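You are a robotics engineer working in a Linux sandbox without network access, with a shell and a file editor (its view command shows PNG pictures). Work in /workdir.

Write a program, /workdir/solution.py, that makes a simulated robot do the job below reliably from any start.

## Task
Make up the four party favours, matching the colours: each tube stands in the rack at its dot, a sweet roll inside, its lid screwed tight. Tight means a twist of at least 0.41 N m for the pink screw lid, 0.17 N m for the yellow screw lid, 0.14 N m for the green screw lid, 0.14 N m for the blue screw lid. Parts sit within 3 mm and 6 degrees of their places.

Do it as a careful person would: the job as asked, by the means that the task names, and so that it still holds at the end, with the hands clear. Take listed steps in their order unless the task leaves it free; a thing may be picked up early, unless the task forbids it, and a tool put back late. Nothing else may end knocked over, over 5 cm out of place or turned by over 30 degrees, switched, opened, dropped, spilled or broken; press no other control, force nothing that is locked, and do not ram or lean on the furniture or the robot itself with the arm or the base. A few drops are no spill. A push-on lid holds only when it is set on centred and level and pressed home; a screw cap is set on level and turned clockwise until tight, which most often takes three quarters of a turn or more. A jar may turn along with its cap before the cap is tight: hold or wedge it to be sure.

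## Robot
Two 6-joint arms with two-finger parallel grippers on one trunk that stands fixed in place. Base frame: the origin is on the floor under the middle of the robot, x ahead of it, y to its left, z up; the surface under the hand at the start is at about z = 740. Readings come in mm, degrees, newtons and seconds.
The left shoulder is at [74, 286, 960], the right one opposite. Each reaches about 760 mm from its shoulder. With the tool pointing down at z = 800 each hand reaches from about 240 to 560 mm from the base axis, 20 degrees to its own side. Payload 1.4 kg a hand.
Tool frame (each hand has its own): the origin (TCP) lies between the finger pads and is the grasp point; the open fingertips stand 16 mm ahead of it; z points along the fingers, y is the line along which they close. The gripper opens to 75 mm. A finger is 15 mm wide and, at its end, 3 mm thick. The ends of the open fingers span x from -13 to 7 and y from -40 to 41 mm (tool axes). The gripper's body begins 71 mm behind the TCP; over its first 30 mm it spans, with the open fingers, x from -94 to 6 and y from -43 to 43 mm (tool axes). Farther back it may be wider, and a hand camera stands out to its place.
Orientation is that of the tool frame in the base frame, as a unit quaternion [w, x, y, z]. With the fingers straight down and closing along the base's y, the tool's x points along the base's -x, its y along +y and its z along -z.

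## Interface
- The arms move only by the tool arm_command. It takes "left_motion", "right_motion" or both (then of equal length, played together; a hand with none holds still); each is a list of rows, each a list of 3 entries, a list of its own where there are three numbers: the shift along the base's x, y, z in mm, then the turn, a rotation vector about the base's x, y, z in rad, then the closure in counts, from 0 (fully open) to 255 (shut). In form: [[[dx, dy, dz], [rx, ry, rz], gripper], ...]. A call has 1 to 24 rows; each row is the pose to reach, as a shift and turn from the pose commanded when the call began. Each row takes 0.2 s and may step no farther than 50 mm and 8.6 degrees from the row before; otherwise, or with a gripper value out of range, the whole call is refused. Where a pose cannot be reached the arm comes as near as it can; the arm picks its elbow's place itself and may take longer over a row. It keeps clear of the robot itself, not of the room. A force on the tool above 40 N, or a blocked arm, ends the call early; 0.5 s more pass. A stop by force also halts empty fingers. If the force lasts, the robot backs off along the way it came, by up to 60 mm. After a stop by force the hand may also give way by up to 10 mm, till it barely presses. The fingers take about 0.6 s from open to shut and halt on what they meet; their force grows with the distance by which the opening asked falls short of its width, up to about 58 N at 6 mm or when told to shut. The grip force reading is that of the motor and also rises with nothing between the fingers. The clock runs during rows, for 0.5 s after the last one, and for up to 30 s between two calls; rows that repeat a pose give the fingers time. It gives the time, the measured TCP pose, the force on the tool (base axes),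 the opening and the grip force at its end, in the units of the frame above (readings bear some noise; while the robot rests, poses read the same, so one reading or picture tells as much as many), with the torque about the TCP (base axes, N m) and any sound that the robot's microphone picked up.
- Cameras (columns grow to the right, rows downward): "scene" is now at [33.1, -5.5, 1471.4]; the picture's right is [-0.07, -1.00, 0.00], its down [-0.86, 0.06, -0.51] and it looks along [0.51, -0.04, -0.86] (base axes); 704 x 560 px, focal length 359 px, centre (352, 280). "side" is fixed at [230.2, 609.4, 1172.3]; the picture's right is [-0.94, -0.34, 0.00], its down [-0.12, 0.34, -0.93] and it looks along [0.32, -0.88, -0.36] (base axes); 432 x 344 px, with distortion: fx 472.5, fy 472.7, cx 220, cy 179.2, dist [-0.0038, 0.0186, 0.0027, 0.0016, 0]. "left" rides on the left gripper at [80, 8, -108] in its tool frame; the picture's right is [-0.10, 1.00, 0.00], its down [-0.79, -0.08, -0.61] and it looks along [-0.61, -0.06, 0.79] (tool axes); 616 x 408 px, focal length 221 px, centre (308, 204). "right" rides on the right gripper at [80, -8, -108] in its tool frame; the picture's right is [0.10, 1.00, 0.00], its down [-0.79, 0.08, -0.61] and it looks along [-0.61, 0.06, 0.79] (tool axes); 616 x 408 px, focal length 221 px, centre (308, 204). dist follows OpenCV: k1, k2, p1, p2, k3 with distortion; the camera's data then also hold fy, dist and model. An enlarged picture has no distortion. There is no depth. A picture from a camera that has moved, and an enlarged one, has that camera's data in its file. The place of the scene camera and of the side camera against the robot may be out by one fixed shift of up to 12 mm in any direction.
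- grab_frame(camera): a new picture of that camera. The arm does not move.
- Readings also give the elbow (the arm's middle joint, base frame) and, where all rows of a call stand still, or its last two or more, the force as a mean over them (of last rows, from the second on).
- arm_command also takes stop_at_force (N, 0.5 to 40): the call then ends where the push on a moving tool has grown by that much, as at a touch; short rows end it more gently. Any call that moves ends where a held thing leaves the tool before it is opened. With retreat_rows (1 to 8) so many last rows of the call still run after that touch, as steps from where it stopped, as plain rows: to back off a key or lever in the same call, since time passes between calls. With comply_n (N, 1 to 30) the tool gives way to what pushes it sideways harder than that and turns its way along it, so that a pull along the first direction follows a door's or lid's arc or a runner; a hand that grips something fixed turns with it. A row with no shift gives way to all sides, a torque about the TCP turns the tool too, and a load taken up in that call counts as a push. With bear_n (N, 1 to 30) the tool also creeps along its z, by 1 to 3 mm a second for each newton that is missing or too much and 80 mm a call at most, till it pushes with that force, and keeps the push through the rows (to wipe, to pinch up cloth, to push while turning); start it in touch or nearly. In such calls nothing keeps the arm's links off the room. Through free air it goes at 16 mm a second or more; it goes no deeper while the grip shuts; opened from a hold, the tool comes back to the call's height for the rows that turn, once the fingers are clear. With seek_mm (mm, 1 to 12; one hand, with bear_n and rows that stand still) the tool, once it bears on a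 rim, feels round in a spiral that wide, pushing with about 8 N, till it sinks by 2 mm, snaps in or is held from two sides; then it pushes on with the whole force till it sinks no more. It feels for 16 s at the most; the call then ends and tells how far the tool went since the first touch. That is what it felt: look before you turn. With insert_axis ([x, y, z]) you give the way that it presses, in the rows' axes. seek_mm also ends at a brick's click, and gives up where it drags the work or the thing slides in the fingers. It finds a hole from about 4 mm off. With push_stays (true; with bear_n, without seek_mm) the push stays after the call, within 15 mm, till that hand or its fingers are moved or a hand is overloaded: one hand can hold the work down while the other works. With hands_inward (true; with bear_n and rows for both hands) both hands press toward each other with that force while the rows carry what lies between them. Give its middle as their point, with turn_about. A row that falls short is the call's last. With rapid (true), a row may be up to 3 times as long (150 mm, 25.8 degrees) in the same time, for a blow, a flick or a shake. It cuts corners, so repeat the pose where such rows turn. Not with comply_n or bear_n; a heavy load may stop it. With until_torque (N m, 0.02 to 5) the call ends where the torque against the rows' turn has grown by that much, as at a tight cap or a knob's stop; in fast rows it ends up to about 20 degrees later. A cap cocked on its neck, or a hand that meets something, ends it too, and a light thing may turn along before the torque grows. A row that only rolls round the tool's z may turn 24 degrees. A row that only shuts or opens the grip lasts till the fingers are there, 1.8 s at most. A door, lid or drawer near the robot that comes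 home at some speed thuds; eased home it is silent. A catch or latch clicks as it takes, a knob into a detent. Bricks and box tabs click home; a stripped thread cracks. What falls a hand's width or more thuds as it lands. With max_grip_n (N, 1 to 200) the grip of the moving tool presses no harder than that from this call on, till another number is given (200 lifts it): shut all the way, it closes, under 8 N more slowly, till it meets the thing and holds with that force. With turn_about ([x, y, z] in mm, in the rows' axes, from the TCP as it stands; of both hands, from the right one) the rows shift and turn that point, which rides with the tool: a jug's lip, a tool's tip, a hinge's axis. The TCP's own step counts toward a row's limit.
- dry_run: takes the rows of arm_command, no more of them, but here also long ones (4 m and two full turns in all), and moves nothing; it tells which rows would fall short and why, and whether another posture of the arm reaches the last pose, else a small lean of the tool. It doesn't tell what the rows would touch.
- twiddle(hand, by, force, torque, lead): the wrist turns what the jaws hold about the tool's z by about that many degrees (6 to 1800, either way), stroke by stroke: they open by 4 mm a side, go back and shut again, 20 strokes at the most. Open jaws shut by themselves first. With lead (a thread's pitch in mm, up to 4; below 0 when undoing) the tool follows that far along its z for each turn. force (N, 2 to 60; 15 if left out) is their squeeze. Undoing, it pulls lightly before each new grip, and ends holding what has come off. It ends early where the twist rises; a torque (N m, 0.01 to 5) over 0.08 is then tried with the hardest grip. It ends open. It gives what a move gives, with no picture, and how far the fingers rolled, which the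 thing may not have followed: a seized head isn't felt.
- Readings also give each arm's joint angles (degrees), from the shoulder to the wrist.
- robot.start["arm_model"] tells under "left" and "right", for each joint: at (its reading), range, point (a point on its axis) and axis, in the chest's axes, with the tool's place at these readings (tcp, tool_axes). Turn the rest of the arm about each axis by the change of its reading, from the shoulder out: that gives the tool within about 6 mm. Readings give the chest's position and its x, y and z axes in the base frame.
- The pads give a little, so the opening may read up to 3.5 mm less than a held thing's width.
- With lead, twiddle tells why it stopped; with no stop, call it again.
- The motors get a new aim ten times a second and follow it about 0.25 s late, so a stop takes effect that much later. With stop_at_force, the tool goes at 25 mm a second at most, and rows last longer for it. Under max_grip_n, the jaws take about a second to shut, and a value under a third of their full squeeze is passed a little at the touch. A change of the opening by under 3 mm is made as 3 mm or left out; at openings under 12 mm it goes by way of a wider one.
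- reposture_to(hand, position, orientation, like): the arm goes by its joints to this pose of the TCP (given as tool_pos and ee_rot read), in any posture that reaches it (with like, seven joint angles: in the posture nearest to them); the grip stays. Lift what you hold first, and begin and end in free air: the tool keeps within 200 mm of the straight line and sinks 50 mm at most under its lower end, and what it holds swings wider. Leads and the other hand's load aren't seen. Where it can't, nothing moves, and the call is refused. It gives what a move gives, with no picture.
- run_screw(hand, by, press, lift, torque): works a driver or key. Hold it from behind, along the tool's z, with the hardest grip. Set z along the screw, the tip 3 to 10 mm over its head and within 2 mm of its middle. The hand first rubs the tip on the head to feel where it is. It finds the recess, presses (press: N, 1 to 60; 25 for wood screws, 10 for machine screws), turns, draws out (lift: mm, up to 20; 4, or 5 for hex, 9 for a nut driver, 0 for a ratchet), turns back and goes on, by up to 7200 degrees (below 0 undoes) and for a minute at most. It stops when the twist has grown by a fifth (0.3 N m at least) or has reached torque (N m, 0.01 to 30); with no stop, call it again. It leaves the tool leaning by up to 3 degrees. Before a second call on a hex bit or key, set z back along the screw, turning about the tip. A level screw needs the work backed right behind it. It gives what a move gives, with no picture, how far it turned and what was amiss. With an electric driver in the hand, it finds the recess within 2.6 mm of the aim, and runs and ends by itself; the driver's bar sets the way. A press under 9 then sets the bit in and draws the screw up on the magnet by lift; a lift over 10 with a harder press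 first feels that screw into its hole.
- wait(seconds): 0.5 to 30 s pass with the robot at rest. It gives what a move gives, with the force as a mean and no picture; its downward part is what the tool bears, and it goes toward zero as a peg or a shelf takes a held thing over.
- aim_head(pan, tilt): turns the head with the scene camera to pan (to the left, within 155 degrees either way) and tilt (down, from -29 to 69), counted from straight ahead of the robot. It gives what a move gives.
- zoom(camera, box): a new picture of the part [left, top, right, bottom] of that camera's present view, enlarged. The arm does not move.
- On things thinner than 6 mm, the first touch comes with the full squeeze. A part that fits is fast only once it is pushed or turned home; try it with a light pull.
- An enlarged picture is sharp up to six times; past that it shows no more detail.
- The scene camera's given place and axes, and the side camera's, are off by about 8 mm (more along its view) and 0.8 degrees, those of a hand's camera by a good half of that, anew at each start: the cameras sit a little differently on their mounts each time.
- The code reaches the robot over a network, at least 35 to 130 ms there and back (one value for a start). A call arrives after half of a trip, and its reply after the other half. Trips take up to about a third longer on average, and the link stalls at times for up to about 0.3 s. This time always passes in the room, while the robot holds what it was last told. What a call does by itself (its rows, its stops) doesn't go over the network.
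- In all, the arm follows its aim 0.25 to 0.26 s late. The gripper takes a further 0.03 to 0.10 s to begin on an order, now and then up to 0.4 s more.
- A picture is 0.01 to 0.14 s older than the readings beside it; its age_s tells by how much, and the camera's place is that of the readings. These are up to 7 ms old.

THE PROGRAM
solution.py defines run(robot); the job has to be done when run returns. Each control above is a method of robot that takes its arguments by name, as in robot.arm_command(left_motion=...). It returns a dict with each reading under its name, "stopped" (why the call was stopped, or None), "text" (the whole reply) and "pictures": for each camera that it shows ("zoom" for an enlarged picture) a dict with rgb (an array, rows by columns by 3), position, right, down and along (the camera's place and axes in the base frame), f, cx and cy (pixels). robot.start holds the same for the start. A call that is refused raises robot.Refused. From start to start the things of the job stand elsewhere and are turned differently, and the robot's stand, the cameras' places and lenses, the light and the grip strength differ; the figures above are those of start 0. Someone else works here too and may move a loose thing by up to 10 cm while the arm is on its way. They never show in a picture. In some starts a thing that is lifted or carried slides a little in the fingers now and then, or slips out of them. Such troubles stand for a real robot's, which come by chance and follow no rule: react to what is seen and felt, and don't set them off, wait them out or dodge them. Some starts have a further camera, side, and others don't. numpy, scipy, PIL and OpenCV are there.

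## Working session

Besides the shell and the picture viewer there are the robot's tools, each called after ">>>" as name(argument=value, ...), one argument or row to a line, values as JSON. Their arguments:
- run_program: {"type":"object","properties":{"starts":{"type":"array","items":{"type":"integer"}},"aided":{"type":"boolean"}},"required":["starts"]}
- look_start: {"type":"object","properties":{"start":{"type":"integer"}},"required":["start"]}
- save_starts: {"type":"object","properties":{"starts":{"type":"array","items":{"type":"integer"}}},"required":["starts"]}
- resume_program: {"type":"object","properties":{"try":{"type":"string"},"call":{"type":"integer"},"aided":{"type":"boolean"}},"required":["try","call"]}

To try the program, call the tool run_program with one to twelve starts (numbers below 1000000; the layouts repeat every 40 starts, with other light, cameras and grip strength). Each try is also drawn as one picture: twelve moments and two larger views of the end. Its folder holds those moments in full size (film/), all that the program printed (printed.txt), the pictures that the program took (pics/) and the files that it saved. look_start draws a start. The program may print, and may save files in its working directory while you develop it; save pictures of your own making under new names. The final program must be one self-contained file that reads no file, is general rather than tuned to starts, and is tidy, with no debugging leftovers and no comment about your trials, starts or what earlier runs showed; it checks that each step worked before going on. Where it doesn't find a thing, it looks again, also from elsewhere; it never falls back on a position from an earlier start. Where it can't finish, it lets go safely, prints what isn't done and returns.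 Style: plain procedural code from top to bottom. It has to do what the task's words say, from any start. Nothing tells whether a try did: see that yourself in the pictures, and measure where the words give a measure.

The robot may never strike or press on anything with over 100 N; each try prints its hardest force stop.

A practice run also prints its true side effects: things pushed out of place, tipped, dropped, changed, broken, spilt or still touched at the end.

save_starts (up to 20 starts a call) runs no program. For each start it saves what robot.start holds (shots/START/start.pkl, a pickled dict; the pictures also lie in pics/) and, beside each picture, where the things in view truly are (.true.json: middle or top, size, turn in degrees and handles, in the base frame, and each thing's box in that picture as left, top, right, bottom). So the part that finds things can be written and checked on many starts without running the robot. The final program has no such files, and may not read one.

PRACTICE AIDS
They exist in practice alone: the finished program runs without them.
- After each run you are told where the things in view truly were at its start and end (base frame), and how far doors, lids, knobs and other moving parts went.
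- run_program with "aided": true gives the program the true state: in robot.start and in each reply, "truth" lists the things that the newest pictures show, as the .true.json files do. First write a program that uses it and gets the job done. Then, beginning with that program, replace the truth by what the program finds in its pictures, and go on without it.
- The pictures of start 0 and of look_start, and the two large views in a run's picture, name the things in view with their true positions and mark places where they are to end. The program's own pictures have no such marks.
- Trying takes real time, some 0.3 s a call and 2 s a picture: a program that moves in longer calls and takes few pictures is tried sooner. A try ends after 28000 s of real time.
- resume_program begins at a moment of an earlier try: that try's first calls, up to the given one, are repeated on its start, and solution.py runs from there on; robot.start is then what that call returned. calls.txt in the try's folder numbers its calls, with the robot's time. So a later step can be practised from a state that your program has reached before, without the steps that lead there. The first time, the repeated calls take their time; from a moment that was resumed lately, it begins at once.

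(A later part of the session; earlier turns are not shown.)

```bash
cd /workdir && cat src/p3_map.py src/p4_plan.py
```

```text
# ---------------------------------------------------------------- mapping the table

AREA = np.array([[150.0, -480.0], [790.0, 420.0]])
CELL = 3.0


def blobs(cam, mask, least):
    """Directions of the patches of a mask that lie on the table and cover at least so many square mm."""
    count, _, stats, centres = cv2.connectedComponentsWithStats(cv2.dilate((mask > 0.4).astype(np.uint8), np.ones((5, 5))))
    found = []
    for k in range(1, count):
        point = on_level(cam, ray(cam, centres[k]), TABLE + 30)
        scale = pixels_per_mm(cam, point)
        if (point[:2] > AREA[0]).all() and (point[:2] < AREA[1]).all() and stats[k, 4] > least * scale ** 2:
            found.append((ray(cam, centres[k]), max(stats[k, 2:4]) / scale / 2))
    return found


def best_match(cam, mask, poses, least):
    """Try a thing in several poses on every patch of its colour; returns the best of them and its match."""
    best, best_score = None, 0.0
    for (direction, size), thing in itertools.product(blobs(cam, mask, least), poses):
        z = middle(thing)[2]
        seen, score = spot(cam, {**thing, 'foot': thing['foot'] + on_level(cam, direction, z) - middle(thing)}, min(size, 70), mask)
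        if score > best_score:
            slide = on_level(cam, middle(seen) - cam['position'], z) - middle(seen)
            best, best_score = {**seen, 'foot': seen['foot'] + slide}, score
    return best, best_score


def find_rack(cam, known):
    """The rack, with the colour of the dot at each hole; a rack seen before keeps its way round."""
    poses = [thing_at('rack', 'brown', [0, 0, TABLE], turn(UP, yaw)) for yaw in range(0, 180, 6)]
    rack, match = best_match(cam, cam['brown'], poses, 6000)
    if match < 0.45:
        return known
    ways = [{**rack, 'frame': rack['frame'] @ turn(UP, yaw)} for yaw in (0, 180)]
    if known:
        rack = max(ways, key=lambda way: way['frame'][:, 0] @ known['frame'][:, 0])
        return {**fit(cam, rack, 0.01, True)[0], 'dots': known['dots']}
    readings = []
    for way in ways:
        rack = fit(cam, way, 0.01, True)[0]
        pixels = project(cam, rack['foot'] + np.array([[x, DOT_OFFSET, RACK_TOP] for x in HOLES]) @ rack['frame'].T)
        shown = np.array([sample(cv2.blur(cam[colour], (3, 3)), [pixels])[0] for colour in COLOURS])
        colours, holes = linear_sum_assignment(-shown)
        readings.append((shown[colours, holes].sum(), {**rack, 'dots': {c: HOLES[k] for c, k in zip(COLOURS, holes)}}))
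    dots, rack = max(readings, key=lambda reading: reading[0])
    return rack if dots > 2.3 else None


def find_kinds(cam, colour, kinds):
    """These kinds of thing in one colour, clearest first, and how much of the colour they account for."""
    mask, found, account = cam[colour].copy(), {}, 0.0
    for _ in kinds:
        tries = [best_match(cam, mask, [thing_at(kind, colour, [0, 0, TABLE])], 60) for kind in kinds if kind not in found]
        thing, match = max(tries, key=lambda t: t[1] - 0.2 * bool(t[0] and t[0]['kind'] == 'tube'))
        if match < 0.5:
            return {}, 0.0
        found[thing['kind']] = fit(cam, thing, 0.01, True)[0]
        covered = paint(mask.shape, silhouette(cam, found[thing['kind']]))
        account += covered.sum() * (match - 0.4)
        mask *= 1 - cv2.dilate(covered, np.ones((5, 5)))
    return found, account


def hole(rack, colour):
    return rack['foot'] + rack['frame'] @ [rack['dots'][colour], 0, HOLE_FLOOR]


def find_parts(cam, colour, rack):
    """The parts of one colour by kind: all loose, the roll in the tube, the lid on too, or that in the rack."""
    racked = thing_at('capped', colour, hole(rack, colour))
    if spot(cam, racked, 4)[1] > 0.5:
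        return {'racked': racked}
    return max((find_kinds(cam, colour, kinds) for kinds in (('lid', 'roll', 'tube'), ('lid', 'filled'), ('capped',))),
               key=lambda found: found[1])[0]


def cells(points):
    """Column and row of points on the maps of the table."""
    return (np.asarray(points)[..., :2] - AREA[0]) / CELL


def map_table(cam, things):
    """Two maps in mm: the distance to anything foreign on the table, and to that or the table's edge."""
    x, y = np.meshgrid(*(np.arange(low, high, CELL) for low, high in AREA.T))
    pixels = project(cam, np.stack([x, y, np.full_like(x, TABLE)], -1))
    known = np.zeros(cam['value'].shape, np.uint8)
    for thing in things:
        outline = np.vstack(silhouette(cam, thing if thing['kind'] in ('rack', 'lid', 'roll') else {**thing, 'kind': 'capped'})
                            + ([] if thing['kind'] == 'rack' else silhouette(cam, {**thing, 'kind': 'lid'})))
        known |= paint(known.shape, [cv2.convexHull(outline.astype(np.float32))[:, 0]])
    margin = 2 * int(7 * pixels_per_mm(cam, np.array([450, 0, TABLE]))) + 1
    bare = np.maximum((cam['saturation'] < 0.18) & (cam['value'] > 0.55), cv2.dilate(known, np.ones((margin, margin))))
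    bare = cv2.remap(bare, *pixels.astype(np.float32).transpose(2, 0, 1), cv2.INTER_NEAREST)
    bare = cv2.morphologyEx(cv2.medianBlur(bare, 3), cv2.MORPH_OPEN, np.ones((3, 3)))
    outline = max(cv2.findContours(bare, cv2.RETR_EXTERNAL, cv2.CHAIN_APPROX_SIMPLE)[0], key=cv2.contourArea)
    top = cv2.fillConvexPoly(np.zeros_like(bare), cv2.convexHull(outline), 1)
    foreign = cv2.erode(top, np.ones((5, 5))) & (1 - bare)
    return [CELL * cv2.distanceTransform(free, cv2.DIST_L2, 5) for free in (1 - foreign, top & bare)]


def map_value(grid, points):
    column, row = np.clip(np.round(cells(points)), 0, np.array(grid.shape[::-1]) - 1).astype(int).T
    return grid[row, column]


# ---------------------------------------------------------------- planning grasps and paths

FOREIGN_HEIGHT = 75.0
ROOMY = 8.0
TILTS = (0, 10, 20, 30, 40, 50, 58, 65)
OTHER = {'left': 'right', 'right': 'left'}


def box_points(low, high):
    return list(itertools.product(*(np.linspace(a, b, int((b - a) / 14) + 2) for a, b in zip(low, high))))


def hand_points(gap):
    """Points on the fingers, body, wrist and camera, in the tool frame."""
    points = []
    for z, side in itertools.product((16, 8, 0, -10, -20, -30, -40, -52, -62), (-1, 1)):
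        back = np.interp(z, [-52, -40, -20, 0, 16], [-90, -57, -35, -17, -6])
        thick = np.interp(z, [-57, -40, -20, 0, 16], [29, 20, 12, 6, 3])
        points += [(x, side * (gap / 2 + y), z) for x in np.linspace(back, 8, int((8 - back) / 12) + 2) for y in (0, thick)]
    points += box_points((-94, -43, -71), (8, 43, -71)) + box_points((74, -20, -127), (98, 20, -103))
    points += [(x, 0, -85 - x / 4) for x in range(8, 80, 12)] + box_points((5, -45, -200), (15, 45, -140))
    return np.array(points)


def body_points(thing):
    """Points on the outside of a thing."""
    radius, height = BULK[thing['kind']]
    ring = [(radius * math.cos(a), radius * math.sin(a)) for a in np.arange(10) * math.pi / 5]
    return thing['foot'] + np.array([(x, y, z) for x, y in ring for z in np.linspace(0, height, 4)]) @ thing['frame'].T


def opening(kind):
    return 2 * BULK[kind][0] + (16 if kind == 'lid' else 18)


def clearance(world, points, *ignored):
    """The least distance from the points to anything that stands on the table."""
    least = np.hypot(map_value(world['foreign'], points), np.maximum(points[:, 2] - TABLE - FOREIGN_HEIGHT, 0)).min()
    for thing in world['things']:
        if not any(thing is other for other in ignored):
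            half, (radius, height) = (RACK_HALF, (0, RACK_TOP)) if thing['kind'] == 'rack' else (0, BULK[thing['kind']])
            local = np.abs((points - point_on(thing, height / 2)) @ thing['frame'])
            aside = np.maximum(np.hypot(*np.maximum(local[:, :2] - half, 0).T) - radius, 0)
            least = min(least, np.hypot(aside, np.maximum(local[:, 2] - height / 2, 0)).min())
    return least


def grasp_point(thing, R):
    """Where the tool goes to pinch the thing; at a low thing it stays back so that the fingertips clear its base."""
    p = point_on(thing, GRIP[thing['kind']][0]) - R @ PINCH
    tips = p + np.array(list(itertools.product((-6, 8), (0,), (16,)))) @ R.T
    return p + UP * max(0.0, body_points(thing)[:, 2].min() + 3.5 - tips[:, 2].min())


def best_grasp(world, hand, thing, tilt, *ignored):
    """The best way round the thing to grip it at this tilt: its worth, its clearance and the tool's axes."""
    points = hand_points(opening(thing['kind']))
    best = (-1e9, -1.0, None)
    for yaw in range(0, 360, 12):
        R = thing['frame'] @ attitude(yaw, tilt)
        p = grasp_point(thing, R)
        if reachable(hand, p, R, 20) and reachable(hand, p + 55 * UP, R, 20):
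            placed = p + points @ R.T
            if placed[points[:, 2] < -15, 2].min() > TABLE + 12:
                room = clearance(world, placed, *ignored)
                q = joints(hand, p, R)
                worth = min(room, 18) - 0.03 * abs(q[5]) - 0.04 * abs(q[4] - 90)
                best = max(best, (worth, room, R), key=lambda grasp: grasp[0])
    return best


def plan_transfer(world, thing, foot, target=None):
    """The hand and the tool's axes at both ends for standing the thing at foot, with the least clearance."""
    there = {**thing, 'foot': foot, 'frame': np.eye(3)}
    best = {'worth': -1e9, 'room': -1.0}
    for hand, tilt in itertools.product(SIDE, TILTS):
        if 18 - 0.1 * abs(tilt) > best['worth']:
            start = best_grasp(world, hand, thing, tilt, thing)
            end = best_grasp(world, hand, there, tilt, thing, target) if start[1] >= 0 else start
            worth = min(start[0], end[0]) - 0.1 * abs(tilt)
            if end[1] >= 0 and worth > best['worth']:
                best = {'worth': worth, 'room': min(start[1], end[1]), 'hand': hand, 'thing': thing, 'foot': foot,
                        'target': target, 'start': start[2], 'end': end[2]}
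    return best


def stroke_yaws(hand, foot):
    """The yaws between which a hand above this place screws a lid down."""
    ahead = heading(foot - shoulder(hand))
    return ahead + 88, ahead - 88


def screwing_hand(world, tube):
    """The hand that can best turn a lid on this tube from straight above, if any can."""
    points = hand_points(opening('capped'))
    for hand in sorted(SIDE, key=lambda hand: np.linalg.norm(tube['foot'] - shoulder(hand))):
        p = tube['foot'] + (GRIP['capped'][0] + PINCH[2]) * UP
        axes = [attitude(yaw, 0) for yaw in np.linspace(*stroke_yaws(hand, p), 9)]
        if (all(reachable(hand, p + 40 * UP, R, 15) for R in axes)
                and clearance(world, np.vstack([p + points @ R.T for R in axes]), tube) > ROOMY):
            return hand
    return None


def free_spots(world, thing, near):
    """Places where the thing could stand, the roomiest and nearest to a point first."""
    spots = []
    for x, y in itertools.product(*(np.arange(low, high, 15.0) for low, high in AREA.T)):
        foot = np.array([x, y, TABLE])
        edge = map_value(world['room'], foot)
        if edge > 36 and x < world['rack']['foot'][0]:
            room = min(clearance(world, foot[None] + 10 * UP, thing), edge + 10)
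            if room > 36:
                spots.append((min(room, 70) - 0.06 * np.linalg.norm(foot - near), foot))
    return [foot for _, foot in sorted(spots, key=lambda spot: -spot[0])]


def plan_move_aside(world, thing, near, suits, tries=6):
    """A transfer of the thing to a free spot where it suits."""
    best, tried = {'worth': -1e9, 'room': -1.0}, []
    for foot in free_spots(world, thing, near):
        if all(np.linalg.norm(foot - other) > 40 for other in tried + [thing['foot']]):
            there = {**thing, 'foot': foot, 'frame': np.eye(3)}
            verdict = suits({**world, 'things': [there if t is thing else t for t in world['things']]}, there)
            if verdict:
                tried.append(foot)
                best = max(best, plan_transfer(world, thing, foot), key=lambda plan: plan['worth'])
                if best['room'] >= ROOMY or len(tried) == tries:
                    break
    return best


def plan_meeting(world, hand, favour):
    """Where the other hand can hold the lifted favour from the side, and the yaws left to this hand there."""
    other, points = OTHER[hand], hand_points(60)
    best = None
    for dx, dy, z in itertools.product(range(-120, 121, 30), range(-180, 181, 30), range(855, 950, 15)):
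        foot = np.array([favour['foot'][0] + dx, favour['foot'][1] + dy, z])
        cost = z + 0.15 * math.hypot(dx, dy) - 1.5 * min(map_value(world['room'], foot), 80)
        if best and cost >= best['cost']:
            continue
        ahead = heading(foot - shoulder(other))
        R = attitude(ahead, 86)
        path = [foot + HOLD_HEIGHT * UP - back * R[:, 2] for back in (0, 35, 70)]
        if not all(reachable(other, p, R, 25) for p in path):
            continue
        p = foot + (GRIP['capped'][0] + PINCH[2]) * UP
        yaws = [yaw for yaw in ahead + np.arange(60, -61, -10) if reachable(hand, p + 10 * UP, attitude(yaw, 0), 20)]
        if len(yaws) > 7 and clearance(world, np.vstack([p + points @ R.T for p in path]), favour) > 25:
            best = {'cost': cost, 'foot': foot, 'side': R, 'yaws': (yaws[0], yaws[-1])}
    return best


def sweep(hand, start, end, shares):
    """Poses between two poses, going round the shoulder; the tool's lean is kept apart from its yaw."""
    ends = []
    for p, R in (start, end):
        d = p - shoulder(hand)
        quaternion = Rotation.from_matrix(R @ DOWN).as_quat()
        yaw = math.degrees(2 * math.atan2(quaternion[2], quaternion[3]))
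        lean = Rotation.from_matrix(turn(UP, -yaw) @ R @ DOWN).as_rotvec()
        ends.append(np.array([math.hypot(d[0], d[1]), heading(d), d[2], (yaw - heading(d) + 180) % 360 - 180, *lean]))
    poses = []
    for share in shares:
        radius, azimuth, z, twist, *lean = ends[0] + share * (ends[1] - ends[0])
        poses.append((shoulder(hand) + turn(UP, azimuth) @ [radius, 0, z],
                      turn(UP, azimuth + twist) @ Rotation.from_rotvec(lean).as_matrix() @ DOWN))
    return poses


def raised(hand, pose, z):
    """The pose at a greater height, drawn in and leant outward as far as the arm needs there."""
    p, R = pose
    inward = unit((shoulder(hand) - p) * [1, 1, 0])
    for back in range(0, 160, 5):
        higher = (np.array([p[0], p[1], max(z, p[2])]) + back * inward, turn(np.cross(UP, inward), back / 5) @ R)
        if z <= p[2] or reachable(hand, *higher, 6):
            break
    return higher


def plan_path(world, hand, start, end, points, shift, *ignored):
    """Waypoints up, across and down, as low as leaves good clearance for the points that ride with the tool."""
    def room(pose):
        return clearance(world, pose[0] - shift + points @ pose[1].T, *ignored)

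    ends = [(pose[0], room(pose)) for pose in (start, end)]
    best = (-1e9, [end])
    for z in np.arange(min(start[0][2], end[0][2]), 1041, 20):
        way = [start, raised(hand, start, z), raised(hand, end, z), end]
        margin = 0.0
        for a, b in zip(way, way[1:]):
            steps = int(np.linalg.norm(b[0] - a[0]) / 20 + Rotation.from_matrix(b[1] @ a[1].T).magnitude() * 6) + 2
            for p, R in sweep(hand, a, b, np.linspace(0, 1, steps)[1:]):
                needed = min([25] + [gap - 3 + 0.4 * np.linalg.norm((p - at)[:2]) for at, gap in ends])
                margin = min(margin, room((p, R)) - needed - 5 * (not reachable(hand, p, R)))
        if margin > best[0]:
            best = (margin, way[1:])
        if margin >= 0:
            break
    return best[1]
```

```bash
cd /workdir && cat src/p5_motion.py src/dbg.py
```

```text
# ---------------------------------------------------------------- moving and looking

NOW = {}
HANDS = {}
SIGHTINGS = []


def tool(hand):
    w, x, y, z = NOW[hand + '_ee_rot']
    return np.array(NOW[hand + '_tool_pos'], float), Rotation.from_quat([x, y, z, w]).as_matrix()


def gap(hand):
    return NOW[hand + '_finger_gap']


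def require(condition, trouble):
    """Break off the present step unless the condition holds."""
    if not condition:
        raise RuntimeError(trouble)


def play(robot, hand, poses, **options):
    """Send poses as rows. They count from the pose read, which takes out the sag of the arm."""
    p0, R0 = tool(hand)
    rows = [[(p - p0).tolist(), Rotation.from_matrix(R @ R0.T).as_rotvec().tolist(), HANDS[hand]['closure']] for p, R in poses]
    NOW.update(robot.arm_command(**{hand + '_motion': rows}, **options))
    if HANDS[hand]['load']:
        if gap(hand) < BULK[HANDS[hand]['load']['kind']][0]:
            HANDS[hand]['load'] = None
            require(False, 'it slipped out of the fingers')
    return NOW['stopped']


def try_move(robot, hand, p, R, step=45, **options):
    """Go to a pose, easing in and out; returns why the arm stopped short, if it did."""
    for _ in range(6):
        start = tool(hand)
        poses = sweep(hand, start, (p, R), np.linspace(0, 1, 9))
        length = sum(max(np.linalg.norm(b[0] - a[0]) / step, np.degrees(Rotation.from_matrix(b[1] @ a[1].T).magnitude()) / 7.5)
                     for a, b in zip(poses, poses[1:]))
        count = int(length * math.pi / 2) + 1
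        shares = 0.5 - 0.5 * np.cos(np.linspace(0, math.pi, min(count, 22) + 1)[1:])
        poses = sweep(hand, start, (p, R), shares * min(1.0, 22 / count))
        stopped = play(robot, hand, poses + poses[-1:], **options)
        if stopped or count <= 22:
            return stopped
    return None


def move(robot, hand, p, R, within=None, **options):
    """Go to a pose, and correct what the arm's friction leaves till it is within so many mm."""
    for _ in range(4 if within else 1):
        stopped = try_move(robot, hand, p, R, **options)
        require(not stopped, f'the {hand} hand was stopped: {stopped}')
        error = np.linalg.norm(tool(hand)[0] - p)
        if within and error < within:
            break
    require(error < 20, f'the {hand} hand fell short')


def shift_by(robot, hand, offset, **options):
    p, R = tool(hand)
    move(robot, hand, p + offset, R, **options)


def set_gap(robot, hand, width):
    HANDS[hand].update(closure=int(round(255 * (1 - min(width, 75) / 75))), load=None)
    play(robot, hand, [tool(hand)] * 2)


def squeeze(robot, hand, thing, force):
    """Shut the fingers on a thing, check its width and note how it lies in the hand."""
    HANDS[hand]['closure'] = 255
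    play(robot, hand, [tool(hand)] * 3, max_grip_n=force)
    require(gap(hand) > 8, 'the fingers shut on nothing')
    take(hand, thing)


def take(hand, thing):
    p, R = tool(hand)
    HANDS[hand]['load'] = {**thing, 'foot': R.T @ (thing['foot'] - p), 'frame': R.T @ thing['frame']}


def held(hand):
    """The hand's load where it is now."""
    p, R = tool(hand)
    load = HANDS[hand]['load']
    return {**load, 'foot': p + R @ load['foot'], 'frame': R @ load['frame']}


def pose_to_stand(hand, foot, axis, R):
    """The tool pose, with axes near R, at which the hand's load stands at foot along axis."""
    load = HANDS[hand]['load']
    R = onto(R @ load['frame'][:, 2], axis) @ R
    return foot - R @ load['foot'], R


def travel(robot, world, hand, p, R, *ignored):
    """Go to a pose over whatever stands in the way."""
    load = HANDS[hand]['load']
    points = np.vstack([hand_points(gap(hand))] + ([body_points(load)] if load else []))
    for waypoint in plan_path(world, hand, tool(hand), (p, R), points, HANDS[hand]['shift'], *ignored):
        if np.linalg.norm(waypoint[0] - tool(hand)[0]) > 4 or not np.allclose(waypoint[1], tool(hand)[1], atol=0.03):
            move(robot, hand, *waypoint, step=28 if load else 45)


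def park(robot, world, hand):
    """Take a hand out of the scene camera's view."""
    p, R = np.array([250.0, 430.0 * SIDE[hand], 1020.0]), attitude(0, 0)
    if np.linalg.norm(tool(hand)[0] - p) > 30:
        if world:
            travel(robot, world, hand, p, R)
        else:
            move(robot, hand, p, R)


def zoom(robot, camera, box):
    picture = robot.zoom(camera=camera, box=[float(side) for side in box])['pictures']['zoom']
    return {key: picture[key] if key == 'rgb' else np.array(picture[key], float)
            for key in ('rgb', 'position', 'right', 'down', 'along', 'f', 'cx', 'cy')}


def look(robot, hand, points, margin):
    """A picture from a hand's camera, enlarged to show the points with a margin in mm."""
    lens = robot.start['pictures'][hand]
    place = mounted(hand, *tool(hand), HANDS[hand]['mount'])
    view = {**lens, **place}
    size = np.array(lens['rgb'].shape[1::-1], float)
    pixels = np.clip(project(view, points), 0, size)
    extent = np.ptp(pixels, axis=0) + 2 * margin * pixels_per_mm(view, np.mean(points, 0))
    half = size / 2 * np.clip((extent / size).max(), 1 / 6, 1)
    centre = np.clip((pixels.min(0) + pixels.max(0)) / 2, half, size - half)
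    return develop({**zoom(robot, hand, [*(centre - half), *(centre + half)]), **place})


def locate(cam, thing, within):
    """The thing as a hand's camera shows it, near where it is expected."""
    lean = 0.1 if thing['kind'] == 'lid' else 4.0
    seen, match = spot(cam, thing, within)
    seen, quality = fit(cam, seen, lean)
    if quality < 0.6 or np.linalg.norm(middle(seen) - middle(thing)) > 6:
        again, match = spot(cam, seen, 8)
        seen, quality = max((seen, quality), fit(cam, again, lean), key=lambda result: result[1])
    require(match > 0.3 and quality > 0.33, f"the {thing['colour']} {thing['kind']} isn't where it was")
    return seen


def see(robot, hand, thing, within):
    return locate(look(robot, hand, body_points(thing), within + 6), thing, within)


def calibrate(robot, hand):
    """Measure how the hand's camera sits, against its own fingers over the pale table."""
    side, results = SIDE[hand], []
    set_gap(robot, hand, 75)
    for y, yaw, tilt in ((230, -50, 0), (200, -20, 0), (230, -30, 45)):
        move(robot, hand, np.array([270.0, y * side, 980.0]), attitude(yaw * side, tilt))
        results.append(fit_mount(hand, develop(zoom(robot, hand, [178, 110, 438, 282])), gap(hand)))
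        if results[-1][1] > 0.65:
            break
    HANDS[hand]['mount'] = max(results, key=lambda result: result[1])[0]


def scene_picture(robot, columns):
    """The table as one large picture, joined from enlarged parts of the scene camera's view."""
    lens = NOW['scene']
    corners = [[x, y, z] for x, z in ((AREA[0, 0] + 20, TABLE), (AREA[1, 0] - 20, TABLE + 90)) for y in AREA[:, 1] * 0.92]
    size = np.array(lens['rgb'].shape[1::-1], float)
    pixels = np.clip(project(lens, corners), 0, size)
    low, extent = pixels.min(0), np.ptp(pixels, axis=0)
    rows = columns - 1
    tile = size * max(extent[0] / columns / size[0], extent[1] / rows / size[1]) * (1.02 if rows > 1 else 1)
    cam = None
    for y, x in itertools.product(np.linspace(0, extent[1] - tile[1], rows), np.linspace(0, extent[0] - tile[0], columns)):
        corner = np.clip(low + [x, y], 0, size - tile)
        part = zoom(robot, 'scene', [*corner, *(corner + tile)])
        cam = cam or {**part, 'rgb': np.zeros((*(extent * size / tile)[::-1].astype(int), 3), np.uint8)}
        warp = np.array([[1, 0, cam['cx'] - part['cx']], [0, 1, cam['cy'] - part['cy']]])
        cv2.warpAffine(part['rgb'], warp, cam['rgb'].shape[1::-1], cam['rgb'], borderMode=cv2.BORDER_TRANSPARENT)
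    return develop({**cam, 'position': cam['position'] + NOW['drift']})


def view_from_hand(robot, world, hand, y):
    """A picture of the table from a raised hand, in the scene camera's reckoning."""
    p = np.array([260.0, y, 1000.0])
    move(robot, hand, p, attitude(0, 0))
    cam = look(robot, hand, [p + [200, 0, -250]], 1000)
    park(robot, world, hand)
    return {**cam, 'position': cam['position'] - HANDS[hand]['shift']}


def survey(robot, old):
    """Map the table with the hands out of the way; what isn't found is sought closer up, then from the hands."""
    for hand in SIDE:
        park(robot, old, hand)
    NOW['drift'] = np.median([offset for _, offset in SIGHTINGS] or [np.zeros(3)], 0) * [1, 1, 0]
    for hand in SIDE:
        HANDS[hand]['shift'] = np.median([offset for by, offset in SIGHTINGS if by == hand] or [NOW['drift']], 0) - NOW['drift']
    rack, parts, scene = old and old['rack'], {}, None
    for columns, hand in ((2, None), (3, None), (0, 'right'), (0, 'left')):
        cam = view_from_hand(robot, old, hand, 150.0 * SIDE[hand]) if hand else scene_picture(robot, columns)
        scene = scene or cam
        if not (rack and hand):
            rack = find_rack(cam, rack)
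        for colour in COLOURS:
            if rack and not parts.get(colour):
                parts[colour] = find_parts(cam, colour, rack)
        if rack and all(parts.values()):
            break
    require(rack, "the rack isn't to be seen")
    things = [rack] + [thing for found in parts.values() for thing in found.values()]
    foreign, room = map_table(scene, things)
    return {'rack': rack, 'parts': parts, 'things': things, 'foreign': foreign, 'room': room}


# ================= development logging (not part of the final program)
import pickle as _pickle, time as _time, traceback as _tb
np.set_printoptions(precision=1, suppress=True, linewidth=250)
_D = {'n': 0, 'truth': {}, 'calls': 0, 'log': []}
_G = globals()
_NAMES = {'lid': 'screw lid', 'roll': 'sweet roll', 'tube': 'banded tube'}
def _wrap(name):
    def deco(f):
        orig = _G[name]
        _G[name] = lambda *a, **k: f(orig, *a, **k)
    return deco
class _Robot:
    def __init__(self, r): self._r = r; self.start = r.start; self.Refused = r.Refused
    def __getattr__(self, name):
        f = getattr(self._r, name)
        def g(**k):
            _D['calls'] += 1
            r = f(**k)
            for t in r.get('truth', []): _D['truth'][t['name']] = {**t, 'call': _D['calls']}
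            return r
        return g
def _tell(colour):
    T = _D['truth']
    if T and colour in COLOURS:
        return ' | '.join('%s %s y%s t%s' % (k, [int(v) for v in T[colour + ' ' + n]['centre']], int(T[colour + ' ' + n]['yaw']), T[colour + ' ' + n]['tilt']) for k, n in _NAMES.items() if colour + ' ' + n in T and T[colour + ' ' + n]['call'] == _D['calls'])
    return ''
@_wrap('play')
def _(orig, robot, hand, poses, **o):
    try:
        return orig(robot, hand, poses, **o)
    finally:
        p, R = tool(hand)
        print('  #%d %.1f %s n%d' % (_D['calls'], NOW['clock'], hand[0], len(poses)), p, 'err', p - poses[-1][0], '%.1f' % np.degrees(Rotation.from_matrix(R @ poses[-1][1].T).magnitude()), 'j6 %d' % NOW[hand + '_joint angles'][6], 'F', np.array(NOW[hand + '_wrist_force']), 'Tz', NOW[hand + '_wrist_torque'][2], NOW[OTHER[hand] + '_wrist_torque'][2], 'gap', gap(hand), NOW[hand + '_grasp_force'], o or '', NOW['stopped'] or '', *[l for l in NOW['text'].split('\n') if 'reach' in l or 'sound' in l or 'heard' in l or 'itself' in l])
@_wrap('spot')
def _(orig, *a, **k):
    r = orig(*a, **k); _D['match'] = r[1]; return r
@_wrap('fit')
def _(orig, cam, thing, lean=4.0, level=False):
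    r = orig(cam, thing, lean, level)
    if not level:
        s = r[0]
        print('    fit #%d %s %s m%.2f q%.2f' % (_D['calls'], s['colour'], s['kind'], _D.get('match', 0), r[1]), s['foot'], 'moved', middle(s) - middle(thing), 'lean', np.degrees(s['frame'][:2, 2]), 'lid %.1f' % s['lid'] if s['kind'] == 'capped' else '', _tell(s['colour']))
        _D['log'].append((_D['calls'], {k: cam[k] for k in ('position', 'right', 'down', 'along', 'f', 'cx', 'cy')}, thing, s, r[1], dict(_D['truth'])))
    return r
@_wrap('sight_both')
def _(orig, *a):
    r = orig(*a); print('    both:', (held(a[1])['foot'] - socket(r, held(a[1])['colour'])[0]) @ r['frame']); return r
@_wrap('survey')
def _(orig, *a):
    w = orig(*a)
    print('SURVEY #%d' % _D['calls'], 'drift', NOW['drift'], [HANDS[h]['shift'] for h in SIDE], 'rack', w['rack']['foot'][:2], *['%s:%s' % (c[0], ','.join('%s%s' % (k, t['foot'][:2].astype(int)) for k, t in w['parts'][c].items())) for c in COLOURS])
    for c in COLOURS:
        if _D['truth'] and len(w['parts'][c]) < 3: print('   true', c, ' | '.join('%s %s y%s t%s' % (k, [int(v) for v in t['centre']], int(t['yaw']), t['tilt']) for k, n in _NAMES.items() for t in [_D['truth'].get(c + ' ' + n)] if t))
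    return w
@_wrap('choose_step')
def _(orig, *a):
    p = orig(*a)
    if p: print('STEP', p['colour'], p['hand'], 'room %.0f' % p['room'], *(['screw'] if 'screw' in p else [p['thing']['kind'], '->', p['target'] and p['target']['kind'], p['foot'], 'tilt %.0f' % angle_between(p['end'][:, 2], -UP)]))
    return p
for _name in ('approach', 'close_in', 'lift', 'let_go', 'lower_till_touch', 'bring_over', 'line_up', 'sink', 'screw_down', 'hold_from_side', 'tighten', 'release_side', 'recover', 'stand_on_table'):
    def _say(orig, *a, _name=_name, **k):
        print(' >', _name); return orig(*a, **k)
    _wrap(_name)(_say)
@_wrap('require')
def _(orig, c, t):
    if not c: print('TROUBLE #%d' % _D['calls'], t); _D.setdefault('troubles', []).append('#%d %s' % (_D['calls'], t))
    return orig(c, t)
_run = run
def run(robot):
    import sys, io, contextlib
    out = io.StringIO(); t0 = _time.time()
    try:
        with contextlib.redirect_stdout(out):
            try: _run(_Robot(robot))
            except Exception: print(_tb.format_exc())
    finally:
        open('log.txt', 'w').write(out.getvalue())
        _pickle.dump((_D['log'], HANDS), open('fits.pkl', 'wb'))
        print('troubles:', _D.get('troubles'), 'real %.0f s' % (_time.time() - t0)); print(*out.getvalue().strip().split('\n')[-1:])
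```

```bash
cd /workdir && cat src/p6_job.py
```

```text
# ---------------------------------------------------------------- the steps of the job

def as_read(hand, thing):
    """A mapped thing where this hand should find it; its readings and the map differ by some mm."""
    return {**thing, 'foot': thing['foot'] + HANDS[hand]['shift']}


def first_sight(hand, thing, seen):
    """Learn the difference between this hand and the map; if it has jumped, the thing has been moved."""
    shift = middle(seen) - middle(thing)
    jump = np.linalg.norm(shift - HANDS[hand]['shift'])
    SIGHTINGS.append((hand, shift + NOW['drift']))
    require(jump < 26, f"the {thing['colour']} {thing['kind']} isn't where the map has it")
    HANDS[hand]['shift'] = shift


def over(thing, R, clear):
    """The grasp pose, raised till the fingertips are so far above the thing."""
    p = grasp_point(thing, R)
    tips = p[2] + min((R @ [x, 0, 16])[2] for x in (-6, 8))
    return p + UP * (body_points(thing)[:, 2].max() + clear - tips), R


def approach(robot, world, hand, thing, R):
    """Bring the open hand just above a mapped thing; returns it as seen, and the tool's axes set true to it."""
    set_gap(robot, hand, opening(thing['kind']))
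    travel(robot, world, hand, *over(as_read(hand, thing), R, 35))
    seen = see(robot, hand, as_read(hand, thing), 45)
    first_sight(hand, thing, seen)
    R = onto(thing['frame'][:, 2], seen['frame'][:, 2]) @ R
    move(robot, hand, *over(seen, R, 8))
    return seen, R


def close_in(robot, hand, thing, R, force):
    """From just above a thing that must be lying still, come down round it and grip it."""
    seen = see(robot, hand, thing, 12)
    require(np.linalg.norm(middle(seen) - middle(thing)) < 9, f"the {thing['colour']} {thing['kind']} is moving")
    R = onto(thing['frame'][:, 2], seen['frame'][:, 2]) @ R
    if np.linalg.norm(over(seen, R, 8)[0] - tool(hand)[0]) > 4:
        move(robot, hand, *over(seen, R, 8))
    move(robot, hand, grasp_point(seen, R), R, 1.2, stop_at_force=18)
    squeeze(robot, hand, seen, force)
    require(abs(gap(hand) + 1 - 2 * BULK[seen['kind']][0]) < 4, 'the grip has the wrong width')
    return seen


def lift(robot, hand, height):
    """Raise the load and see how it hangs."""
    shift_by(robot, hand, height * UP, step=15)
    take(hand, see(robot, hand, held(hand), 10))


def let_go(robot, hand):
    """Open the fingers and draw them up off the load."""
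    thing = held(hand)
    set_gap(robot, hand, opening(thing['kind']) - 4)
    R = tool(hand)[1]
    shift_by(robot, hand, UP * (over(thing, R, 25)[0] - grasp_point(thing, R))[2], step=20)
    return thing


def lower_till_touch(robot, hand, depth):
    """Go down till the load bears on something, at most so far."""
    p, R = tool(hand)
    for _ in range(4):
        if not try_move(robot, hand, p - depth * UP, R, 5, stop_at_force=6):
            return
        before = tool(hand)[0][2]
        try_move(robot, hand, tool(hand)[0] - 4 * UP, R, 2)
        if before - tool(hand)[0][2] < 2:
            try_move(robot, hand, tool(hand)[0] + 3 * UP, R, 2)
            return


def stand_on_table(robot, world, hand, foot, R, *ignored):
    """Carry the load to a free spot and leave it there."""
    travel(robot, world, hand, *pose_to_stand(hand, foot + HANDS[hand]['shift'] + 30 * UP, UP, R), *ignored)
    take(hand, see(robot, hand, held(hand), 10))
    move(robot, hand, *pose_to_stand(hand, foot + HANDS[hand]['shift'] + 18 * UP, UP, R))
    lower_till_touch(robot, hand, 40)
    let_go(robot, hand)


def socket(target, colour):
    """The middle of the opening that takes the load, and its axis."""
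    if target['kind'] == 'rack':
        return hole(target, colour) + (RACK_TOP - HOLE_FLOOR) * target['frame'][:, 2], target['frame'][:, 2]
    return point_on(target, BULK['tube'][1]), target['frame'][:, 2]


def sight_both(robot, hand, target, within):
    """Measure the load and its target in one picture; returns the target."""
    load = held(hand)
    mouth = socket(target, load['colour'])[0]
    around = mouth + np.array([[-40, -60, 0], [40, 60, 0]]) if target['kind'] == 'rack' else body_points(target)
    cam = look(robot, hand, np.vstack([body_points(load), around]), 200 if target['kind'] == 'rack' and within > 20 else within)
    load = locate(cam, load, 8)
    take(hand, load)
    if target['kind'] != 'rack':
        cam = {**cam, load['colour']: cam[load['colour']] * (1 - paint(cam['value'].shape, silhouette(cam, load)))}
    return locate(cam, target, within) if within > 20 or target['kind'] != 'rack' else fit(cam, target)[0]


def line_up(robot, hand, target, R, height, tolerance, nudge=0.0):
    """Bring the load's foot to a height over the target's opening till the camera shows it centred."""
    colour = HANDS[hand]['load']['colour']
    for _ in range(6):
        mouth, axis = socket(target, colour)
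        aim = height * axis + nudge * unit(np.cross(R[:, 1], axis))
        move(robot, hand, *pose_to_stand(hand, mouth + aim, axis, R), 1.0, step=10)
        before, target = target, sight_both(robot, hand, target, 10)
        require(np.linalg.norm(middle(target) - middle(before)) < 9, f"the {target['kind']} is moving")
        miss = (held(hand)['foot'] - socket(target, colour)[0] - aim) @ target['frame']
        if math.hypot(*miss[:2]) < tolerance and abs(miss[2]) < 2:
            break
    require(math.hypot(*miss[:2]) < tolerance + 1.5, f"the load won't line up with the {target['kind']}")
    return target


def bring_over(robot, world, plan):
    """Carry the load over its target, sight that and come nearer."""
    hand, target = plan['hand'], plan['target']
    mouth = socket(as_read(hand, target), plan['thing']['colour'])[0]
    travel(robot, world, hand, *pose_to_stand(hand, mouth + 28 * UP, UP, plan['end']), plan['thing'])
    seen = sight_both(robot, hand, as_read(hand, target), 40)
    first_sight(hand, target, seen)
    if plan['thing']['kind'] == 'lid':
        take(hand, {**held(hand), 'frame': seen['frame']})
    return line_up(robot, hand, seen, plan['end'], 10, 2.5)


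def sink(robot, hand, target, R, depth):
    """Lower the load's foot so far past the target's opening; returns the target and the depth seen."""
    mouth, axis = socket(target, HANDS[hand]['load']['colour'])
    p, R = tool(hand)
    stopped = try_move(robot, hand, p - ((held(hand)['foot'] - mouth) @ axis + depth) * axis, R, 3)
    require(not stopped, f'the {hand} hand was stopped: {stopped}')
    target = sight_both(robot, hand, target, 10)
    mouth, axis = socket(target, HANDS[hand]['load']['colour'])
    return target, (mouth - held(hand)['foot']) @ axis


def engage(robot, hand, target, R):
    """Start the load on or in its target; where it catches on the rim, lift it and try beside that."""
    for nudge in (0, 0, 1.2, -1.2, 2.2, -2.2):
        target = line_up(robot, hand, target, R, 3, 0.8, nudge)
        target, depth = sink(robot, hand, target, R, 6.5)
        if depth > 3.5:
            return target
        shift_by(robot, hand, (depth + 6) * UP)
        target = sight_both(robot, hand, target, 10)
    require(False, f"the load catches on the {target['kind']}")


def put_roll_in(robot, hand, tube, R):
    load = HANDS[hand]['load']
    tips = min((np.array([x, 0, 16]) - load['foot']) @ load['frame'][:, 2] for x in (-6, 8))
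    line_up(robot, hand, tube, R, 3.5 - tips, 1.0)


def put_lid_on(robot, hand, tube, R):
    sink(robot, hand, engage(robot, hand, tube, R), R, BULK['tube'][1] - LID_REST)


def put_in_rack(robot, hand, rack, R):
    sink(robot, hand, engage(robot, hand, rack, R), R, RACK_TOP - HOLE_FLOOR)


def transfer(robot, world, plan):
    """Pick a thing up and put it where the plan says."""
    hand, thing = plan['hand'], plan['thing']
    close_in(robot, hand, *approach(robot, world, hand, thing, plan['start']), GRIP[thing['kind']][1])
    lift(robot, hand, 22)
    if plan['target'] is None:
        stand_on_table(robot, world, hand, plan['foot'], plan['end'], thing)
    else:
        put = {'roll': put_roll_in, 'lid': put_lid_on, 'capped': put_in_rack}[thing['kind']]
        put(robot, hand, bring_over(robot, world, plan), plan['end'])
        let_go(robot, hand)


def screw_down(robot, world, hand, favour):
    """Run the lid down its thread while pressing the tube on the table; ends gripping the lid."""
    first, last = stroke_yaws(hand, favour['foot'])
    seen, R = approach(robot, world, hand, favour, attitude(first, 0))
    for stroke in range(5):
        seen = close_in(robot, hand, seen, R, GRIP['capped'][1])
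        p, R = tool(hand)
        stopped = play(robot, hand, [(p, turn(R[:, 2], angle) @ R) for angle in np.linspace(0, first - last, 23)[1:]], bear_n=15)
        require(not stopped, f'the lid would not turn: {stopped}')
        if stroke >= 2:
            seen = see(robot, hand, {**seen, 'lid': LID_SEAT}, 10)
            if seen['lid'] < LID_SEAT + 1.5 or stroke == 4:
                break
        set_gap(robot, hand, opening('capped'))
        move(robot, hand, over(seen, R, 14)[0], tool(hand)[1])
        move(robot, hand, *over(seen, R, 8))
    take(hand, seen)


def twist_on(hand):
    """The twist between the two hands."""
    return (NOW[hand + '_wrist_torque'][2] - NOW[OTHER[hand] + '_wrist_torque'][2]) / 2


def hold_from_side(robot, world, hand, favour, R):
    """Grip the foot of a favour that hangs in the other hand."""
    set_gap(robot, hand, 62)
    p = point_on(favour, HOLD_HEIGHT)
    ahead = heading(R[:, 2])
    inner = p - 230 * unit(R[:, 2] * [1, 1, 0])
    move(robot, hand, np.array([inner[0], inner[1], 1000.0]), attitude(ahead, 35))
    move(robot, hand, p - 70 * R[:, 2], R)
    for back, within in ((32, 45), (2, 12)):
        favour = see(robot, hand, favour, within)
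        true = onto(UP, favour['frame'][:, 2]) @ R
        move(robot, hand, point_on(favour, HOLD_HEIGHT) - back * true[:, 2], true, 1.0, step=15)
    squeeze(robot, hand, favour, 200)
    require(abs(gap(hand) + 1 - 2 * BULK['tube'][0]) < 4, 'the grip has the wrong width')


def tighten(robot, hand, colour, span):
    """Turn the lid against the other hand, stroke by stroke, till the twist shows that it is tight."""
    R_first, straining = tool(hand)[1], 0
    for _ in range(7):
        squeeze(robot, hand, held(hand), 200)
        p, R = tool(hand)
        turned = 0.0
        while turned < span - 6:
            play(robot, hand, [(p, turn(R[:, 2], turned + angle) @ R) for angle in (3, 6, 6)])
            turned = np.degrees(Rotation.from_matrix(tool(hand)[1] @ R.T).as_rotvec() @ R[:, 2])
            straining += twist_on(hand) > TIGHT[colour] + 0.04
            if twist_on(hand) > TIGHT[colour] + 0.2 or straining > 8:
                return
        favour = held(hand)
        set_gap(robot, hand, opening('capped') - 4)
        move(robot, hand, p, R_first)
        favour = see(robot, hand, favour, 10)
        R = onto(-R_first[:, 2], favour['frame'][:, 2]) @ R_first
        move(robot, hand, grasp_point(favour, R), R, 1.0)
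        take(hand, favour)
    require(False, "the lid won't get tight")


def release_side(robot, hand):
    """Open the hand that holds from the side and draw it back."""
    set_gap(robot, hand, 62)
    p, R = tool(hand)
    move(robot, hand, p - 70 * R[:, 2], R)
    inner = p - 230 * unit(R[:, 2] * [1, 1, 0])
    move(robot, hand, np.array([inner[0], inner[1], 1000.0]), attitude(heading(R[:, 2]), 35))
    park(robot, None, hand)


def close_favour(robot, world, hand, favour, tight):
    """Screw a resting lid down, tighten it in the air and stand the favour back."""
    meeting = plan_meeting(world, hand, favour)
    require(meeting, 'there is no room for both hands')
    screw_down(robot, world, hand, favour)
    lift(robot, hand, 32)
    first, last = meeting['yaws']
    travel(robot, world, hand, *pose_to_stand(hand, meeting['foot'] + HANDS[hand]['shift'], held(hand)['frame'][:, 2], attitude(first, 0)), favour)
    other = OTHER[hand]
    hold_from_side(robot, world, other, held(hand), meeting['side'])
    tighten(robot, hand, favour['colour'], first - last)
    tight.add(favour['colour'])
    release_side(robot, other)
    stand_on_table(robot, world, hand, favour['foot'], tool(hand)[1], favour)


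def recover(robot, world):
    """After a step has been broken off: put down what the hands hold and raise them."""
    for hand in sorted(SIDE, key=lambda hand: -tool(hand)[1][2, 2]):
        if HANDS[hand]['load'] and HANDS[OTHER[hand]]['load']:
            release_side(robot, hand)
        elif HANDS[hand]['load']:
            load = held(hand)
            mapped = world['parts'][load['colour']].get(load['kind'])
            shift_by(robot, hand, 20 * UP)
            stand_on_table(robot, world, hand, mapped['foot'], tool(hand)[1], mapped)
        elif tool(hand)[0][2] < 900:
            set_gap(robot, hand, max(gap(hand), 40))
            move(robot, hand, *raised(hand, tool(hand), tool(hand)[0][2] + 40))


# ---------------------------------------------------------------- choosing what to do

def next_step(world, colour, tight):
    """The next step for one colour, as a plan with its clearance."""
    parts, rack = world['parts'][colour], world['rack']
    if 'capped' in parts and colour not in tight:
        hand = screwing_hand(world, parts['capped'])
        return {'room': ROOMY if hand else -1.0, 'hand': hand, 'screw': parts['capped']}
    if 'capped' in parts:
        thing, foot, target = parts['capped'], hole(rack, colour), rack
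    else:
        target = parts.get('tube') or parts['filled']
        if not screwing_hand(world, target):
            return plan_move_aside(world, target, np.array([380.0, 0, TABLE]), screwing_hand)
        thing = parts.get('roll') or parts['lid']
        foot = point_on(target, 30 if 'roll' in parts else LID_REST)
    plan = plan_transfer(world, thing, foot, target)
    return plan


def choose_step(world, tight, setbacks):
    """The step that has room, for the favour that is furthest on and has given the least trouble."""
    open_colours = [colour for colour in COLOURS if world['parts'][colour] and 'racked' not in world['parts'][colour]]
    plans = []
    for colour in sorted(open_colours, key=lambda colour: (setbacks[colour] // 3, len(world['parts'][colour]))):
        if setbacks[colour] < 9:
            plans.append({**next_step(world, colour, tight), 'colour': colour})
            if plans[-1]['room'] >= ROOMY:
                return plans[-1]
    return max((plan for plan in plans if plan['room'] > 1), key=lambda plan: plan['room'], default=None)


def run(robot):
    NOW.update(robot.start)
    SIGHTINGS.clear()
    for hand in SIDE:
        HANDS[hand] = {'closure': 0, 'load': None, 'mount': np.zeros(6), 'shift': np.zeros(3)}
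    for hand in sorted(SIDE, key=lambda hand: abs(tool(hand)[0][1])):
        calibrate(robot, hand)
        park(robot, None, hand)
    NOW.update(robot.aim_head(pan=0, tilt=60))
    NOW['scene'] = robot.grab_frame(camera='scene')['pictures']['scene']

    world, tight, setbacks = None, set(), dict.fromkeys(COLOURS, 0)
    for _ in range(60):
        world = survey(robot, world)
        tight -= {colour for colour in COLOURS if len(world['parts'][colour]) > 1}
        plan = choose_step(world, tight, setbacks)
        if not plan:
            break
        try:
            if 'screw' in plan:
                close_favour(robot, world, plan['hand'], plan['screw'], tight)
            else:
                transfer(robot, world, plan)
        except (RuntimeError, robot.Refused) as trouble:
            print(f"{plan['colour']}: {trouble}; looking again")
            setbacks[plan['colour']] += 1
            recover(robot, world)

    undone = [colour for colour in COLOURS if colour not in tight or 'racked' not in world['parts'][colour]]
    print('Not finished: ' + ', '.join(undone) if undone else 'All four favours are tight and stand in the rack.')
```

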